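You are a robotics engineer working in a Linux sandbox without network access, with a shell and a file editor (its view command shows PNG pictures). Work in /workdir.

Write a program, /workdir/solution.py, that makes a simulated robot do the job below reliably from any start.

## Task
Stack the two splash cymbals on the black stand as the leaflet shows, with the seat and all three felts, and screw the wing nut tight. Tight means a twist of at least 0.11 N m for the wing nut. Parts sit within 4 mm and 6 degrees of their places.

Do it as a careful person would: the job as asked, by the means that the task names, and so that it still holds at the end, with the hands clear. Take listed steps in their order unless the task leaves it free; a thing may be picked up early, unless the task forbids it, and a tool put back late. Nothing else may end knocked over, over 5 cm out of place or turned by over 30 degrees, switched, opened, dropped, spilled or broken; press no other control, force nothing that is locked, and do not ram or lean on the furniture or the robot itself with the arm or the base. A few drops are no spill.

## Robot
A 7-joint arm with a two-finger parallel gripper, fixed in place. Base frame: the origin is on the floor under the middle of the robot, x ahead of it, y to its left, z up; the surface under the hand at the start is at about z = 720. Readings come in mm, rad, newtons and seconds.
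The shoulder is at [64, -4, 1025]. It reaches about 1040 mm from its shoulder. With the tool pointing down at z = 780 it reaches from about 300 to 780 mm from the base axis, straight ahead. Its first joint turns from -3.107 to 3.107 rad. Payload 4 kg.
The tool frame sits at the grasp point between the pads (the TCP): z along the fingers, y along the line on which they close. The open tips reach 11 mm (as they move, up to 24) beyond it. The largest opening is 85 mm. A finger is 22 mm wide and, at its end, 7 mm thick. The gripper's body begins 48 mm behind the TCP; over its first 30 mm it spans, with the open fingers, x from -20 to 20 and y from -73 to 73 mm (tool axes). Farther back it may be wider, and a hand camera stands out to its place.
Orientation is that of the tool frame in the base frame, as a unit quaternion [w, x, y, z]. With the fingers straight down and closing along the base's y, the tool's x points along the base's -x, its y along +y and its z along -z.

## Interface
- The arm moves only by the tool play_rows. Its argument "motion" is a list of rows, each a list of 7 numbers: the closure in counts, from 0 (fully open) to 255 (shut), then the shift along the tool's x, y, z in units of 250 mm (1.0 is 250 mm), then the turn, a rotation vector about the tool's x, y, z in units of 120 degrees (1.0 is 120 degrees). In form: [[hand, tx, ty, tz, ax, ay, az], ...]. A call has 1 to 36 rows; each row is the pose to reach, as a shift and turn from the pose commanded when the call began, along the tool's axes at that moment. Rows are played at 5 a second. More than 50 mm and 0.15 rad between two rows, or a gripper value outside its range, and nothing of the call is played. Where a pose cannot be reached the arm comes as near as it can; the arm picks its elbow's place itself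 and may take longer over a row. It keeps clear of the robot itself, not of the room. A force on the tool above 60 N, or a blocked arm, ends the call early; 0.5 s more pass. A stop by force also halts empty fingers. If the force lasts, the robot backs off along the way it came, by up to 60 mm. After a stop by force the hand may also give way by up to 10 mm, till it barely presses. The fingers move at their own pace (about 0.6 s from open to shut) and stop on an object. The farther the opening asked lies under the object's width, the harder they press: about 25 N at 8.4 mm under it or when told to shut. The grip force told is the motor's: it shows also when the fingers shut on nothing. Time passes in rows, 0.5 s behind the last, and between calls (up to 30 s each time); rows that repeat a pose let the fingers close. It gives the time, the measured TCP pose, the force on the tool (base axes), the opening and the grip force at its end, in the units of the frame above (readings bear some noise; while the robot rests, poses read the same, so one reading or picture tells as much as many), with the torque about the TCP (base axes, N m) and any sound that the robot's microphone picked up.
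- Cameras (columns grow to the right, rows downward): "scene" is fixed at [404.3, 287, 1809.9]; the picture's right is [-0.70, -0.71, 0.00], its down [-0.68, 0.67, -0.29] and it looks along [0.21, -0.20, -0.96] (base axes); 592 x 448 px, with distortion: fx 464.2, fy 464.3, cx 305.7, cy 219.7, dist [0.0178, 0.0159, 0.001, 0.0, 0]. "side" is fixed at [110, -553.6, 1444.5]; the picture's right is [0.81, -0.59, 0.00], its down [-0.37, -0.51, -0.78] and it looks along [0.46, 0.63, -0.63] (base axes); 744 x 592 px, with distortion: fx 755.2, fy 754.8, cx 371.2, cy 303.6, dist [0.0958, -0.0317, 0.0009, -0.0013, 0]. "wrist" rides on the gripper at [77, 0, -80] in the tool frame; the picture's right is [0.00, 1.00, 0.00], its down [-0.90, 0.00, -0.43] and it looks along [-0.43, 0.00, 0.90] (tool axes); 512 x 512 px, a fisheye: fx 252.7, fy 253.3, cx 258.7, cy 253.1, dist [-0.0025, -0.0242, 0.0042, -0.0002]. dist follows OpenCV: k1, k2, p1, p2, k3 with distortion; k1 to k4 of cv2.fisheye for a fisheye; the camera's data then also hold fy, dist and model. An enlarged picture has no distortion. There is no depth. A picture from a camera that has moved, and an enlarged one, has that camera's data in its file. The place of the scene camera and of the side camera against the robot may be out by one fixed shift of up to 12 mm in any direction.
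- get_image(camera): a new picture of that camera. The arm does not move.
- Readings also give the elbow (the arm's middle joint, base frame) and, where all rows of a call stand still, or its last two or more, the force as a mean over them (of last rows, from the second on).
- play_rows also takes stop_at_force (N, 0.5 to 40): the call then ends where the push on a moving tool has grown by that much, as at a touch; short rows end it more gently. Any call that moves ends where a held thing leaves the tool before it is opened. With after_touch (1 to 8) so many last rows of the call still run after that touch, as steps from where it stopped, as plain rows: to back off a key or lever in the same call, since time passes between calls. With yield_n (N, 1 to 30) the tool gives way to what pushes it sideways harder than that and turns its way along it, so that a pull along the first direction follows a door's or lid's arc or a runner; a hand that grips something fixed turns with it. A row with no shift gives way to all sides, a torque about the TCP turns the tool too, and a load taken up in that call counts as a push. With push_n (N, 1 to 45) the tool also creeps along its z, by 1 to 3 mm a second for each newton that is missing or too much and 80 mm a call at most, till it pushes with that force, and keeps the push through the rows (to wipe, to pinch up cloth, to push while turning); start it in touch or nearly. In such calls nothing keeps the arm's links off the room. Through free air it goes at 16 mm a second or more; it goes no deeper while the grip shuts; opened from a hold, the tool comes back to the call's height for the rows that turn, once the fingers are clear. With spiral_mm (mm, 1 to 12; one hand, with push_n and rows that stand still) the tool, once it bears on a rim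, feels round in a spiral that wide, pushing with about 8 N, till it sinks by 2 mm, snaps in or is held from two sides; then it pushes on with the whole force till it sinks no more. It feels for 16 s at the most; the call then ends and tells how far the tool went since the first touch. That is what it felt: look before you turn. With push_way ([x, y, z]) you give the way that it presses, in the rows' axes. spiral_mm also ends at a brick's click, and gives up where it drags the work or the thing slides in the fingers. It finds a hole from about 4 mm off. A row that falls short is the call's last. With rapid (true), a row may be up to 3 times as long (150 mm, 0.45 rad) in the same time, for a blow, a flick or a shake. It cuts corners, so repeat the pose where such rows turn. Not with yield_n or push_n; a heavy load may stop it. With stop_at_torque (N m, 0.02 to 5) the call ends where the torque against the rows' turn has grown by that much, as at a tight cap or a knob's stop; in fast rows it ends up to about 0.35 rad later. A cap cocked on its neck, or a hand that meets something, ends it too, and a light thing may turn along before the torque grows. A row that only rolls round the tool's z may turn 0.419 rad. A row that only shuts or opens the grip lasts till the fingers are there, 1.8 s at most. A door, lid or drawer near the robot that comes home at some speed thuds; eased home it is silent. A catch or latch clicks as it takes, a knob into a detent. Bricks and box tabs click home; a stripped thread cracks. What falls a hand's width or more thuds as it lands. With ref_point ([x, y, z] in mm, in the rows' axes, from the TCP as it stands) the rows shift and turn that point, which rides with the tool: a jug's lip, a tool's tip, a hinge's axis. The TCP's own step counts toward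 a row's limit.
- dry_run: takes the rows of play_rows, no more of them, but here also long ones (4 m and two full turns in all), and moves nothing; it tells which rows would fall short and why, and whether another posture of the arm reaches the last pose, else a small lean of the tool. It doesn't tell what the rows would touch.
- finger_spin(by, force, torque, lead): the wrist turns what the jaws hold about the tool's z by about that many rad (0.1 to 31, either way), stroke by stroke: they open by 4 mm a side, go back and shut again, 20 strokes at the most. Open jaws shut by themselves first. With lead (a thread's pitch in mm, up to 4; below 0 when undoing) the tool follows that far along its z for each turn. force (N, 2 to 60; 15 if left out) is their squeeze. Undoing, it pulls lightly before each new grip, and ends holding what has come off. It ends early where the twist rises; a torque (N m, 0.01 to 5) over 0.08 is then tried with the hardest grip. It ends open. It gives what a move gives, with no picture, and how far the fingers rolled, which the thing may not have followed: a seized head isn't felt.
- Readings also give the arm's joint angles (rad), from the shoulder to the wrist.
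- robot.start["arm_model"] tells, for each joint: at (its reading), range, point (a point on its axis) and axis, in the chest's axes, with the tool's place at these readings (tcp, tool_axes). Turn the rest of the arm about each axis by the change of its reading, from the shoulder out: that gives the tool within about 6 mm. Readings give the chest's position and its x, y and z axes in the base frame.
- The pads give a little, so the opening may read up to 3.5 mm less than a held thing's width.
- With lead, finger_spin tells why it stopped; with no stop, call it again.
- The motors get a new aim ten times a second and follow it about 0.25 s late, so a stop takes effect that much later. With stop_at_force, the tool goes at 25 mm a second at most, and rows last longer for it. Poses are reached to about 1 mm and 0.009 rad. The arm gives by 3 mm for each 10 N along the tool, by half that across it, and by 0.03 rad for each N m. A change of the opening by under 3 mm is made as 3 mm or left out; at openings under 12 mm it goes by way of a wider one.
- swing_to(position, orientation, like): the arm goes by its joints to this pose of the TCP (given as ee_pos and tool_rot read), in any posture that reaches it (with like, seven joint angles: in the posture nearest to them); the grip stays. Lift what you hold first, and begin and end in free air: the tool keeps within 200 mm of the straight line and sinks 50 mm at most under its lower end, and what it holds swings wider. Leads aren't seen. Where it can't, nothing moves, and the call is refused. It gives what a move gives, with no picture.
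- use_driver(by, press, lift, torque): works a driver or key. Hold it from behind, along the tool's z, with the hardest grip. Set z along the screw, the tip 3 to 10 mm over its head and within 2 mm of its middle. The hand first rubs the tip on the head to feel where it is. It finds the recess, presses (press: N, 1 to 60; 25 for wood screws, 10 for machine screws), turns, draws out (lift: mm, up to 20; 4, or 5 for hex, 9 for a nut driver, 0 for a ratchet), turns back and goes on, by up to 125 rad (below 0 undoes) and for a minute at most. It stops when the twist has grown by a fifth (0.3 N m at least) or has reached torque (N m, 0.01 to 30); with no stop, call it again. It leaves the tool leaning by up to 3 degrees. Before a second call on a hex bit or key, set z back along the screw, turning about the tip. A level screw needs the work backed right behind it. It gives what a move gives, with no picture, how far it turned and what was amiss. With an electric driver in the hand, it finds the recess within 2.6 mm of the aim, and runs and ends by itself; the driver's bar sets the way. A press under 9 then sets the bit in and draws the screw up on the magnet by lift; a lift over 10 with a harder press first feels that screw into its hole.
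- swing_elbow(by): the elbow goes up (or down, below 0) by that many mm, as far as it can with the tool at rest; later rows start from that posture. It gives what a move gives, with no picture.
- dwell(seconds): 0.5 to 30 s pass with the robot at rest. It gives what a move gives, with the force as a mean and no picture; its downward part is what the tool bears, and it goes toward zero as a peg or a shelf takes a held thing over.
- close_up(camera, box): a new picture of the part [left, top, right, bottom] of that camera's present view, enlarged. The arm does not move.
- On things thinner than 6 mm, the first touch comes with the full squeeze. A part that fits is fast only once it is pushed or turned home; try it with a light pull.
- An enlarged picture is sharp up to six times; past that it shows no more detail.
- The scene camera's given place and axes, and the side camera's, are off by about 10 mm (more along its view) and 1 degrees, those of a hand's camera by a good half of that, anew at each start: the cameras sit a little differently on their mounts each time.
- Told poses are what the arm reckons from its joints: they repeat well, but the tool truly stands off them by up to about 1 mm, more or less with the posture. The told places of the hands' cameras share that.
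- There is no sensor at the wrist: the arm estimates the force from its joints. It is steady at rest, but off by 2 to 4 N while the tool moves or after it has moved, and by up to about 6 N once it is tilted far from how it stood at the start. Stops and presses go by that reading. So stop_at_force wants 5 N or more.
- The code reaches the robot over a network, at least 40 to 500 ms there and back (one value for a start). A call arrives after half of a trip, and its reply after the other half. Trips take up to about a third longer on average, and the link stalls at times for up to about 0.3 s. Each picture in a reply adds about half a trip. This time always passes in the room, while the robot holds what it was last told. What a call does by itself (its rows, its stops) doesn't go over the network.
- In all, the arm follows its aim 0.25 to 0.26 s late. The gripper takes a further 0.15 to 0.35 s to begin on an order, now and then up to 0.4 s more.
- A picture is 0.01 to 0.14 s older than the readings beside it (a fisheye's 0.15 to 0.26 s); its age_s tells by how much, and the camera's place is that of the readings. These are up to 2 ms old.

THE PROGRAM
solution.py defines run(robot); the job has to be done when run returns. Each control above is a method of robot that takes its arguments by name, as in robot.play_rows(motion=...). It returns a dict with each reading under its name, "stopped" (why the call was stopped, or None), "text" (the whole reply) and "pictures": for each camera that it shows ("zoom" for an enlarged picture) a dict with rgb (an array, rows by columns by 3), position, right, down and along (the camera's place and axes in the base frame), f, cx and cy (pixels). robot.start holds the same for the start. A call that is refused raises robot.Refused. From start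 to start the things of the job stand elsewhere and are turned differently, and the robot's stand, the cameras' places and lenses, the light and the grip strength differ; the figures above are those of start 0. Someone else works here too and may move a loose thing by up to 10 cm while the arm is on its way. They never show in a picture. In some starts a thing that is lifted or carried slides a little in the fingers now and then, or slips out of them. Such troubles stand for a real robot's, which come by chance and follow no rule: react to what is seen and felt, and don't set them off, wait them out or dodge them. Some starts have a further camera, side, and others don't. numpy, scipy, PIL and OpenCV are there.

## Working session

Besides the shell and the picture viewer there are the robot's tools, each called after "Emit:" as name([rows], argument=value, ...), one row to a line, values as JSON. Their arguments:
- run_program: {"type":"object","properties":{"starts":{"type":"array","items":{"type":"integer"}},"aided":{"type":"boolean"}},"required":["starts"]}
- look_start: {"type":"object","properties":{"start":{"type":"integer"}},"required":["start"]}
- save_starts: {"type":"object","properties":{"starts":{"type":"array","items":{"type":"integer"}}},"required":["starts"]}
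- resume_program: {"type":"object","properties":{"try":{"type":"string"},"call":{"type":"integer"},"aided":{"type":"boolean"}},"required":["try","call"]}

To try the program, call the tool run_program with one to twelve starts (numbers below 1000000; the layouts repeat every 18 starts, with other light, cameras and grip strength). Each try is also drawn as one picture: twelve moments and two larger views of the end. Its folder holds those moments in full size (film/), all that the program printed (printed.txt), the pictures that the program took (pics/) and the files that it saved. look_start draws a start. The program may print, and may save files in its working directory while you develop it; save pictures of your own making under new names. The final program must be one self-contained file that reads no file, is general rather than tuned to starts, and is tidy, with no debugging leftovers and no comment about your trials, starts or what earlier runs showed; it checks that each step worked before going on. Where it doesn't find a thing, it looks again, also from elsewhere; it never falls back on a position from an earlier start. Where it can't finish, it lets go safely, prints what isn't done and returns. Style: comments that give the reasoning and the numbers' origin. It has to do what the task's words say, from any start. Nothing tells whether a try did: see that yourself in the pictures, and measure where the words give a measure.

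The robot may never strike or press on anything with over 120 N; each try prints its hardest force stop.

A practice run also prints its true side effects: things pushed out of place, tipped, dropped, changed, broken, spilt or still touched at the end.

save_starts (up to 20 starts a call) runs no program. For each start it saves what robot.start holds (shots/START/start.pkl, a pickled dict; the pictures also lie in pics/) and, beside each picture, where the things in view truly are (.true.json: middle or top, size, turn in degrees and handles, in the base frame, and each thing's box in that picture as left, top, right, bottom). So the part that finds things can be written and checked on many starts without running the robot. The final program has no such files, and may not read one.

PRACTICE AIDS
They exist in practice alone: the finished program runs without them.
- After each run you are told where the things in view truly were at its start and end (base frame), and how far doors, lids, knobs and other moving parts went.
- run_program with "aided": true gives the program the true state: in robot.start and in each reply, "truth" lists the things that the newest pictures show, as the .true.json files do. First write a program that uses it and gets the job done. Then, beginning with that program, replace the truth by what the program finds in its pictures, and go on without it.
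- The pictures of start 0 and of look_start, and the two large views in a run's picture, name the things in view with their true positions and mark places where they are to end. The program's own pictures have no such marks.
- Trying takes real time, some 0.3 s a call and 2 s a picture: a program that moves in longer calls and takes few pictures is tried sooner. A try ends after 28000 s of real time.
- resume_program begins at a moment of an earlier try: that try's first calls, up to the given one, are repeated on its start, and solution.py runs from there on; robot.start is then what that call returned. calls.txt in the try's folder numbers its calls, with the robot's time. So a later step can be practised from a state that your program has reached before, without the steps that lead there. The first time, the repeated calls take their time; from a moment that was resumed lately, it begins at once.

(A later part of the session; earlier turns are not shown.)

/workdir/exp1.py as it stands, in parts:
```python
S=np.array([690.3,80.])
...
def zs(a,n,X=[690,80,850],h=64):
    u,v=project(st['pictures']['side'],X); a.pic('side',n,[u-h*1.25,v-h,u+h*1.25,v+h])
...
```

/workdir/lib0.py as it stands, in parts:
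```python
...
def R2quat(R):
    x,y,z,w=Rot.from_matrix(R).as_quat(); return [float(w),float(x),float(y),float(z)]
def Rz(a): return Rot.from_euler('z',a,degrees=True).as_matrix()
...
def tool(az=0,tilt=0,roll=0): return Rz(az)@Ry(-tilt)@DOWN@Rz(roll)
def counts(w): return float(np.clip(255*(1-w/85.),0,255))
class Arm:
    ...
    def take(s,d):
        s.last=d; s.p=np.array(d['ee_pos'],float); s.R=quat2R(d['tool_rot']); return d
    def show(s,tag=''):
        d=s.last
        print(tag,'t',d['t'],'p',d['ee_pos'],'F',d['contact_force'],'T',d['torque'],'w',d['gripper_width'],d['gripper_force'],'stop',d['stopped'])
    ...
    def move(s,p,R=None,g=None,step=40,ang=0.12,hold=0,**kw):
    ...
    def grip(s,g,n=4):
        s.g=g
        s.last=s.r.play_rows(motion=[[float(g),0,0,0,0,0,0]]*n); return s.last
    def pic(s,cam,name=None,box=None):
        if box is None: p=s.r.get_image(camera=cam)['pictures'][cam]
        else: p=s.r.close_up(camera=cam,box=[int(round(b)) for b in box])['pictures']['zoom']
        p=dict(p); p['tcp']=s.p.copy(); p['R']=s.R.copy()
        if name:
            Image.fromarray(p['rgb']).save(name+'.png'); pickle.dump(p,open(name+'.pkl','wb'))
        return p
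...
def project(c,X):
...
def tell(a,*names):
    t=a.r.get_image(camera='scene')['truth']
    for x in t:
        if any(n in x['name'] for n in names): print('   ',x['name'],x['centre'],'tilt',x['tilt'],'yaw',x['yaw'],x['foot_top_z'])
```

Emit:
resume_program(try="009_start0", call=167, aided=true)

```text
start 0: the program ran to its end; ended at 359 s after 3 calls; force stops 0; side effects: none; picture: runs/010_start0/film.png
truly, at the start (base frame, mm): cymbal stand middle [690.0, 80.0, 795.0], turned -91.0 degrees; cymbal seat middle [670.0, 208.0, 743.0], turned -92.0 degrees; cymbal felt middle [495.0, -203.0, 726.0], turned 57.0 degrees; large splash cymbal middle [677.0, 344.0, 780.0], turned -65.0 degrees; cymbal felt middle [743.0, -56.0, 726.0], turned 140.0 degrees; small splash cymbal middle [714.0, -256.0, 781.0], turned -92.0 degrees; cymbal felt middle [561.0, -40.0, 726.0], turned -74.0 degrees; wing nut middle [633.0, -94.0, 732.0], turned -151.0 degrees
truly, at the end (base frame, mm): cymbal stand middle [690.0, 80.0, 795.0], turned -90.0 degrees; cymbal seat middle [690.0, 80.0, 828.0], turned -98.0 degrees; cymbal felt middle [691.0, 80.0, 848.0], turned -142.0 degrees; large splash cymbal middle [690.0, 81.0, 816.0], turned -97.0 degrees; small splash cymbal middle [691.0, 79.0, 832.0], turned -97.0 degrees; wing nut middle [690.0, 80.0, 872.0], turned 166.0 degrees; cymbal rest middle [677.0, 344.0, 760.0], turned -65.0 degrees; leaflet middle [978.0, 298.0, 853.0], turned -95.0 degrees; cymbal rest middle [714.0, -256.0, 760.0], turned -92.0 degrees
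{'stopped': None, 't': 358.1, 'ee_pos': [690.1, 80.1, 881.3], 'tool_rot': [-0.004, -0.18, 0.984, 0.006], 'contact_force': [-1.1, -0.3, 0.3], 'mean force': [-1.24, -0.44, 0.31], 'torque': [-0.05, -0.27, -0.14], 'gripper_width': 33.1, 'gripper_force': 0.0, 'joint angles': [0.321, 0.953, 0.52, 0.942, -0.442, 1.349, -2.67], 'fingers rolled': 16.057, 'strokes': 6}
0]]
fingers rolled: 16.057
strokes: 6
    cymbal stand [690.0, 80.0, 795.0] tilt 0 yaw -90.0 [720.0, 871.0]
    cymbal felt [691.0, 80.0, 848.0] tilt 0 yaw -142.0 [842.0, 855.0]
    large splash cymbal [690.0, 81.0, 816.0] tilt 0 yaw -97.0 [804.0, 827.0]
    small splash cymbal [691.0, 79.0, 832.0] tilt 0 yaw -97.0 [821.0, 842.0]
    wing nut [690.0, 80.0, 872.0] tilt 0 yaw 166.0 [859.0, 884.0]
```

```bash
cd /workdir; cat runs/010_start0/printed.txt | cut -c1-700
```

```text
{'stopped': None, 't': 358.1, 'ee_pos': [690.1, 80.1, 881.3], 'tool_rot': [-0.004, -0.18, 0.984, 0.006], 'contact_force': [-1.1, -0.3, 0.3], 'mean force': [-1.24, -0.44, 0.31], 'torque': [-0.05, -0.27, -0.14], 'gripper_width': 33.1, 'gripper_force': 0.0, 'joint angles': [0.321, 0.953, 0.52, 0.942, -0.442, 1.349, -2.67], 'fingers rolled': 16.057, 'strokes': 6}
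0]]
fingers rolled: 16.057
strokes: 6
    cymbal stand [690.0, 80.0, 795.0] tilt 0 yaw -90.0 [720.0, 871.0]
    cymbal felt [691.0, 80.0, 848.0] tilt 0 yaw -142.0 [842.0, 855.0]
    large splash cymbal [690.0, 81.0, 816.0] tilt 0 yaw -97.0 [804.0, 827.0]
    small splash cymbal [691.0, 79.0, 832.0] tilt 0 yaw -97.0 [821.0, 842.0]
    wing nut [690.0, 80.0, 872.0] tilt 0 yaw 166.0 [859.0, 884.0]
```

```bash
cd /workdir; cat > exp.py <<'E'
def roll(a,ang,dz=0,step=0.3,**k):
    n=int(np.ceil(abs(ang)/step))
    return a.move(a.p-[0,0,dz],a.R@Rz(np.degrees(ang)),ang=step,**k)
def tz(a,n=3):
    v=[a.r.dwell(seconds=0.5)['torque'][2] for i in range(n)]; return v
def run(robot):
    a=Arm(robot); a.g=counts(62); a.grip(a.g,2)
    # wings at 68 deg
    z=888
    R=tool(68-180)
    print(a.last['joint angles'])
    a.move([S[0],S[1],z],R,ang=0.14); print(a.last['joint angles'])
    if a.last['joint angles'][6]<0.3:
        a.move([S[0],S[1],z],R@Rz(-90),ang=0.4); R=R@Rz(-179.9); a.move([S[0],S[1],z],R,ang=0.4)
    print(a.last['text'][-330:-130])
    for i in range(11):
        a.grip(255,4); 
        rows=[[255.,0,0,0.625*(j+1)/8/250,0,0,1.5*(j+1)/8] for j in range(8)]
        d=a.take(robot.play_rows(motion=rows,stop_at_torque=0.08)); a.show(f'stroke {i}'); print(d['joint angles'][6])
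        if d['stopped']: break
        z-=0.625; a.g=counts(60)
        rows=[[a.g,0,0,0,0,0,0]]*3+[[a.g,0,0,0,0,0,-1.5*(j+1)/8] for j in range(8)]
        a.take(robot.play_rows(motion=rows)); a.move([S[0],S[1],z],R)
        if i>4: tell(a,'nut')
    tell(a,'nut','stand','felt'); print(tz(a)); zs(a,'n2',[690,80,880],45)
E
cat lib0.py exp1.py exp.py > solution.py
```

```text
(no output)
```

Emit:
resume_program(try="009_start0", call=167, aided=true)

```text
start 0: the program ran to its end; ended at 305 s after 9 calls; force stops 0; side effects: stack nut is still touched; picture: runs/011_start0/film.png
truly, at the start (base frame, mm): cymbal stand middle [690.0, 80.0, 795.0], turned -91.0 degrees; cymbal seat middle [670.0, 208.0, 743.0], turned -92.0 degrees; cymbal felt middle [495.0, -203.0, 726.0], turned 57.0 degrees; large splash cymbal middle [677.0, 344.0, 780.0], turned -65.0 degrees; cymbal felt middle [743.0, -56.0, 726.0], turned 140.0 degrees; small splash cymbal middle [714.0, -256.0, 781.0], turned -92.0 degrees; cymbal felt middle [561.0, -40.0, 726.0], turned -74.0 degrees; wing nut middle [633.0, -94.0, 732.0], turned -151.0 degrees
truly, at the end (base frame, mm): cymbal stand middle [690.0, 80.0, 795.0], turned -90.0 degrees; cymbal seat middle [690.0, 80.0, 828.0], turned -98.0 degrees; cymbal felt middle [691.0, 80.0, 848.0], turned -142.0 degrees; large splash cymbal middle [690.0, 81.0, 816.0], turned -97.0 degrees; small splash cymbal middle [691.0, 79.0, 832.0], turned -97.0 degrees; wing nut middle [690.0, 80.0, 872.0], turned 66.0 degrees; cymbal rest middle [677.0, 344.0, 760.0], turned -65.0 degrees; leaflet middle [978.0, 298.0, 853.0], turned -95.0 degrees; cymbal rest middle [714.0, -256.0, 760.0], turned -92.0 degrees
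[-0.061, 0.976, -0.503, 0.913, 0.422, 1.347, 0.379]
[-0.091, 0.984, -0.588, 0.913, 0.492, 1.361, 0.813]
, 0.0]
torque: [-0.22, -0.01, -0.29]
gripper_width: 62.0
gripper_force: 0.1
joint angles: [-0.091, 0.984, -0.588, 0.913, 0.492, 1.361, 0.813]
elbow: [407.1, -37.9, 1260.0]
joints allow a turn about th
stroke 0 t 301.1 p [689.8, 80.2, 887.6] F [-0.4, -0.7, 0.1] T [0.18, 0.11, -0.29] w 22.0 25.0 stop stopped in row 1: the torque grew by the amount asked; the commanded pose is now the measured one
0.794
    cymbal stand [690.0, 80.0, 795.0] tilt 0 yaw -90.0 [720.0, 871.0]
    cymbal felt [691.0, 80.0, 848.0] tilt 0 yaw -142.0 [842.0, 855.0]
    wing nut [690.0, 80.0, 872.0] tilt 0 yaw 66.0 [860.0, 885.0]
[-0.29, -0.29, -0.28]
```

```bash
cd /workdir; head -12 runs/011_start0/printed.txt | cut -c1-200; tail -1 runs/011_start0/calls.txt
```

```text
[-0.061, 0.976, -0.503, 0.913, 0.422, 1.347, 0.379]
[-0.091, 0.984, -0.588, 0.913, 0.492, 1.361, 0.813]
, 0.0]
torque: [-0.22, -0.01, -0.29]
gripper_width: 62.0
gripper_force: 0.1
joint angles: [-0.091, 0.984, -0.588, 0.913, 0.492, 1.361, 0.813]
elbow: [407.1, -37.9, 1260.0]
joints allow a turn about th
stroke 0 t 301.1 p [689.8, 80.2, 887.6] F [-0.4, -0.7, 0.1] T [0.18, 0.11, -0.29] w 22.0 25.0 stop stopped in row 1: the torque grew by the amount asked; the commanded pose is now the measured one
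0.794
    cymbal stand [690.0, 80.0, 795.0] tilt 0 yaw -90.0 [720.0, 871.0]
176 304.9 s close_up
```

```bash
cd /workdir; cat > exp.py <<'E'
def run(robot):
    a=Arm(robot); a.g=counts(62); a.grip(a.g,2)
    z=888
    R=tool(68-180)
    a.move([S[0],S[1],z],R,ang=0.14)
    def back():
        a.g=counts(60)
        rows=[[a.g,0,0,0,0,0,0]]*3+[[a.g,0,0,0,0,0,-1.5*(j+1)/8] for j in range(8)]
        a.take(robot.play_rows(motion=rows)); a.move([S[0],S[1],z],R); a.show('  back')
    for i in range(6):
        rows=[[255.,0,0,0,0,0,0]]*3+[[255.,0,0,0.625*(j+1)/8/250,0,0,1.5*(j+1)/8] for j in range(8)]
        d=a.take(robot.play_rows(motion=rows)); a.show(f'stroke {i}')
        z-=0.625; back()
    tell(a,'nut'); 
    done=False
    for i in range(6):
        a.grip(255,3); T=[]
        for j in range(4):
            d=a.take(robot.play_rows(motion=[[255.,0,0,0.08*k/250,0,0,1.5/8*k] for k in (1,2)])); T.append(d['torque'][2])
            if j==0 and i==0: t0=T[0]
            if abs(T[-1]-t0)>0.4: done=True; break
        print('T',T,d['contact_force'],d['gripper_width'],d['t'],d['text'].split('chest axes')[1][60:]); tell(a,'nut','stand','felt','splash')
        if done: break
        z-=0.625; back()
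    zs(a,'n2',[690,80,880],45)
E
cat lib0.py exp1.py exp.py > solution.py
```

```text
(no output)
```

Emit:
resume_program(try="009_start0", call=167, aided=true)

```text
start 0: the program ran to its end; ended at 401 s after 51 calls; force stops 0; side effects: stack nut is still touched; picture: runs/012_start0/film.png
truly, at the start (base frame, mm): cymbal stand middle [690.0, 80.0, 795.0], turned -91.0 degrees; cymbal seat middle [670.0, 208.0, 743.0], turned -92.0 degrees; cymbal felt middle [495.0, -203.0, 726.0], turned 57.0 degrees; large splash cymbal middle [677.0, 344.0, 780.0], turned -65.0 degrees; cymbal felt middle [743.0, -56.0, 726.0], turned 140.0 degrees; small splash cymbal middle [714.0, -256.0, 781.0], turned -92.0 degrees; cymbal felt middle [561.0, -40.0, 726.0], turned -74.0 degrees; wing nut middle [633.0, -94.0, 732.0], turned -151.0 degrees
truly, at the end (base frame, mm): cymbal stand middle [690.0, 80.0, 795.0], turned -96.0 degrees; cymbal felt middle [690.0, 80.0, 848.0], turned -147.0 degrees; large splash cymbal middle [690.0, 81.0, 815.0], turned -102.0 degrees; small splash cymbal middle [690.0, 79.0, 831.0], turned -102.0 degrees; wing nut middle [690.0, 80.0, 867.0], turned 153.0 degrees; cymbal rest middle [677.0, 344.0, 760.0], turned -65.0 degrees; leaflet middle [978.0, 298.0, 853.0], turned -95.0 degrees; cymbal rest middle [714.0, -256.0, 760.0], turned -92.0 degrees
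 [-0.06, 0.09, 0.0] w 60.1 0.0 stop None
stroke 4 t 341.8 p [689.5, 80.0, 884.5] F [-2.8, -5.7, 0.6] T [0.23, -0.04, -0.17] w 22.0 25.1 stop None
  back t 347.9 p [689.5, 81.0, 884.9] F [0.8, -0.7, -0.1] T [-0.21, -0.02, -0.12] w 60.1 0.1 stop None
stroke 5 t 352.3 p [689.6, 79.9, 884.5] F [-3.6, -4.1, -0.6] T [0.01, 0.04, -0.05] w 22.0 24.9 stop None
  back t 357.3 p [689.7, 80.0, 883.1] F [-0.3, -0.2, 0.5] T [-0.07, -0.07, -0.06] w 60.1 0.1 stop None
    wing nut [690.0, 80.0, 869.0] tilt 0 yaw 66.0 [856.0, 881.0]
T [-0.19, -0.11, -0.25, -0.2] [-2.0, -2.2, 0.9] 22.0 364.3 
    cymbal stand [690.0, 80.0, 795.0] tilt 0 yaw -90.0 [720.0, 871.0]
    cymbal felt [691.0, 80.0, 848.0] tilt 0 yaw -142.0 [842.0, 855.0]
    large splash cymbal [690.0, 81.0, 816.0] tilt 0 yaw -97.0 [804.0, 827.0]
    small splash cymbal [691.0, 79.0, 832.0] tilt 0 yaw -97.0 [822.0, 842.0]
    wing nut [690.0, 80.0, 868.0] tilt 0 yaw -114.0 [856.0, 881.0]
  back t 369.5 p [690.5, 80.1, 884.1] F [0.2, -0.4, 0.5] T [0.07, -0.04, -0.07] w 60.1 0.0 stop None
T [-0.21, -0.22, -0.23, -0.2] [-3.2, -2.4, 0.8] 22.0 376.3 
    cymbal stand [690.0, 80.0, 795.0] tilt 0 yaw -90.0 [720.0, 871.0]
    cymbal felt [691.0, 80.0, 848.0] tilt 0 yaw -142.0 [842.0, 855.0]
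    large splash cymbal [690.0, 81.0, 816.0] tilt 0 yaw -97.0 [804.0, 827.0]
    small splash cymbal [691.0, 79.0, 832.0] tilt 0 yaw -97.0 [822.0, 842.0]
    wing nut [690.0, 80.0, 867.0] tilt 0 yaw 66.0 [855.0, 880.0]
  back t 382.5 p [689.5, 80.3, 882.8] F [0.0, -0.4, 1.2] T [-0.13, -0.11, 0.02] w 60.1 0.1 stop None
T [-0.25, -0.23, -0.13, -0.1] [-0.2, -1.5, 1.7] 22.0 389.5 
    cymbal stand [690.0, 80.0, 795.0] tilt 0 yaw -90.0 [720.0, 871.0]
    cymbal felt [691.0, 80.0, 848.0] tilt 0 yaw -142.0 [841.0, 854.0]
    large splash cymbal [690.0, 81.0, 815.0] tilt 0 yaw -97.0 [804.0, 827.0]
    small splash cymbal [691.0, 79.0, 831.0] tilt 0 yaw -97.0 [821.0, 841.0]
    wing nut [690.0, 80.0, 867.0] tilt 0 yaw -115.0 [854.0, 879.0]
  back t 394.6 p [690.2, 80.0, 882.3] F [0.3, 0.0, -0.6] T [-0.13, 0.04, -0.11] w 60.1 0.1 stop None
T [-0.17, -0.07, 0.9] [-2.0, -1.3, 0.7] 23.1 400.2 
    cymbal stand [690.0, 80.0, 795.0] tilt 0 yaw -96.0 [720.0, 871.0]
    cymbal felt [690.0, 80.0, 848.0] tilt 0 yaw -147.0 [841.0, 854.0]
    large splash cymbal [690.0, 81.0, 815.0] tilt 0 yaw -102.0 [803.0, 827.0]
    small splash cymbal [690.0, 79.0, 831.0] tilt 0 yaw -102.0 [821.0, 841.0]
    wing nut [690.0, 80.0, 867.0] tilt 0 yaw 153.0 [854.0, 879.0]
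```

```bash
cd /workdir; grep -v "^    \(large\|cymbal felt\)" runs/012_start0/printed.txt | cut -c1-130; tail -1 runs/012_start0/calls.txt
```

```text
stroke 0 t 302.7 p [689.9, 80.3, 886.9] F [-4.2, 1.0, -0.2] T [-0.15, -0.09, -0.01] w 22.0 24.9 stop None
  back t 308.8 p [690.6, 80.0, 886.7] F [1.1, 0.2, 0.1] T [-0.11, 0.05, -0.13] w 60.1 0.1 stop None
stroke 1 t 313.2 p [689.8, 79.9, 886.3] F [-4.1, 0.4, 0.2] T [-0.16, 0.2, -0.3] w 22.0 24.7 stop None
  back t 319.2 p [690.5, 79.8, 887.0] F [0.4, -0.6, -1.0] T [-0.11, 0.0, -0.07] w 60.1 0.1 stop None
stroke 2 t 323.4 p [689.9, 80.4, 886.2] F [-1.1, -1.7, -0.3] T [0.04, -0.05, -0.2] w 22.0 25.1 stop None
  back t 328.4 p [689.7, 80.1, 886.8] F [-0.2, -1.0, -0.9] T [-0.01, 0.05, -0.43] w 60.1 0.1 stop None
stroke 3 t 332.6 p [689.8, 80.3, 885.4] F [-0.6, -3.6, 0.4] T [0.06, 0.09, -0.25] w 22.0 25.1 stop None
  back t 337.7 p [690.2, 80.7, 885.1] F [0.8, -0.3, 0.0] T [-0.06, 0.09, 0.0] w 60.1 0.0 stop None
stroke 4 t 341.8 p [689.5, 80.0, 884.5] F [-2.8, -5.7, 0.6] T [0.23, -0.04, -0.17] w 22.0 25.1 stop None
  back t 347.9 p [689.5, 81.0, 884.9] F [0.8, -0.7, -0.1] T [-0.21, -0.02, -0.12] w 60.1 0.1 stop None
stroke 5 t 352.3 p [689.6, 79.9, 884.5] F [-3.6, -4.1, -0.6] T [0.01, 0.04, -0.05] w 22.0 24.9 stop None
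  back t 357.3 p [689.7, 80.0, 883.1] F [-0.3, -0.2, 0.5] T [-0.07, -0.07, -0.06] w 60.1 0.1 stop None
    wing nut [690.0, 80.0, 869.0] tilt 0 yaw 66.0 [856.0, 881.0]
T [-0.19, -0.11, -0.25, -0.2] [-2.0, -2.2, 0.9] 22.0 364.3 
    cymbal stand [690.0, 80.0, 795.0] tilt 0 yaw -90.0 [720.0, 871.0]
    small splash cymbal [691.0, 79.0, 832.0] tilt 0 yaw -97.0 [822.0, 842.0]
    wing nut [690.0, 80.0, 868.0] tilt 0 yaw -114.0 [856.0, 881.0]
  back t 369.5 p [690.5, 80.1, 884.1] F [0.2, -0.4, 0.5] T [0.07, -0.04, -0.07] w 60.1 0.0 stop None
T [-0.21, -0.22, -0.23, -0.2] [-3.2, -2.4, 0.8] 22.0 376.3 
    cymbal stand [690.0, 80.0, 795.0] tilt 0 yaw -90.0 [720.0, 871.0]
    small splash cymbal [691.0, 79.0, 832.0] tilt 0 yaw -97.0 [822.0, 842.0]
    wing nut [690.0, 80.0, 867.0] tilt 0 yaw 66.0 [855.0, 880.0]
  back t 382.5 p [689.5, 80.3, 882.8] F [0.0, -0.4, 1.2] T [-0.13, -0.11, 0.02] w 60.1 0.1 stop None
T [-0.25, -0.23, -0.13, -0.1] [-0.2, -1.5, 1.7] 22.0 389.5 
    cymbal stand [690.0, 80.0, 795.0] tilt 0 yaw -90.0 [720.0, 871.0]
    small splash cymbal [691.0, 79.0, 831.0] tilt 0 yaw -97.0 [821.0, 841.0]
    wing nut [690.0, 80.0, 867.0] tilt 0 yaw -115.0 [854.0, 879.0]
  back t 394.6 p [690.2, 80.0, 882.3] F [0.3, 0.0, -0.6] T [-0.13, 0.04, -0.11] w 60.1 0.1 stop None
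T [-0.17, -0.07, 0.9] [-2.0, -1.3, 0.7] 23.1 400.2 
    cymbal stand [690.0, 80.0, 795.0] tilt 0 yaw -96.0 [720.0, 871.0]
    small splash cymbal [690.0, 79.0, 831.0] tilt 0 yaw -102.0 [821.0, 841.0]
    wing nut [690.0, 80.0, 867.0] tilt 0 yaw 153.0 [854.0, 879.0]
218 400.5 s close_up
```

```bash
cd /workdir; cat > exp.py <<'E'
def posture(p,R,up=True):
    W=p-309.5*R[:,2]-[60,0,1025]; q1=np.arctan2(W[1],W[0]); d=np.linalg.norm(W); a,b=420.8,314.4
    q4=np.arccos((d*d-a*a-b*b)/(2*a*b)); q2=np.arctan2(np.hypot(W[0],W[1]),W[2])-np.arctan2(b*np.sin(q4),a+b*np.cos(q4))
    M=Rot.from_euler('ZY',[q1,q2+q4]).as_matrix().T@R
    e=Rot.from_matrix(M).as_euler('ZYZ')
    if not up: e=np.array([e[0]+np.pi,-e[1],e[2]+np.pi])
    w=lambda x:(x+np.pi)%(2*np.pi)-np.pi
    return np.array([q1,q2,0,q4,w(-e[0]),e[1],w(np.pi-e[2])])
def run(robot):
    a=Arm(robot)
    P=np.array([400,0,1060.]); R=tool(0,25,180); q=posture(P,R); print(q)
    a.take(robot.swing_to(position=P.tolist(),orientation=R2quat(R),like=q.tolist())); a.show(); print(a.last['joint angles'])
    a.pic('scene'); a.pic('wrist')
    c=robot.start['pictures']['scene']
    for x in (480,740):
        for y in (-190,190):
            uv=project(c,[[x+i*150,y+j*215,730] for i in (-1,1) for j in (-1,1)]); H,W=c['rgb'].shape[:2]
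            a.pic('scene',None,[max(0,uv[:,0].min()),max(0,uv[:,1].min()),min(W,uv[:,0].max()),min(H,uv[:,1].max())])
    a.pic('wrist',None,[30,50,270,290]);a.pic('wrist',None,[242,50,482,290])
    for y,roll in ((-60,90),(-60,180),(-60,270),(60,270)):
        P=np.array([540,y,930.]); R=tool(0,0,roll)
        if roll==90: a.move(P,R,hold=1)
        else:
            a.move(P,R,hold=1,ang=0.14)
        a.show(); print(a.last['joint angles'],posture(P,R)); a.pic('wrist')
    pickle.dump(robot.get_image(camera='scene')['truth'],open('truth.pkl','wb'))
E
cat lib0.py exp.py > solution.py
```

```text
(no output)
```

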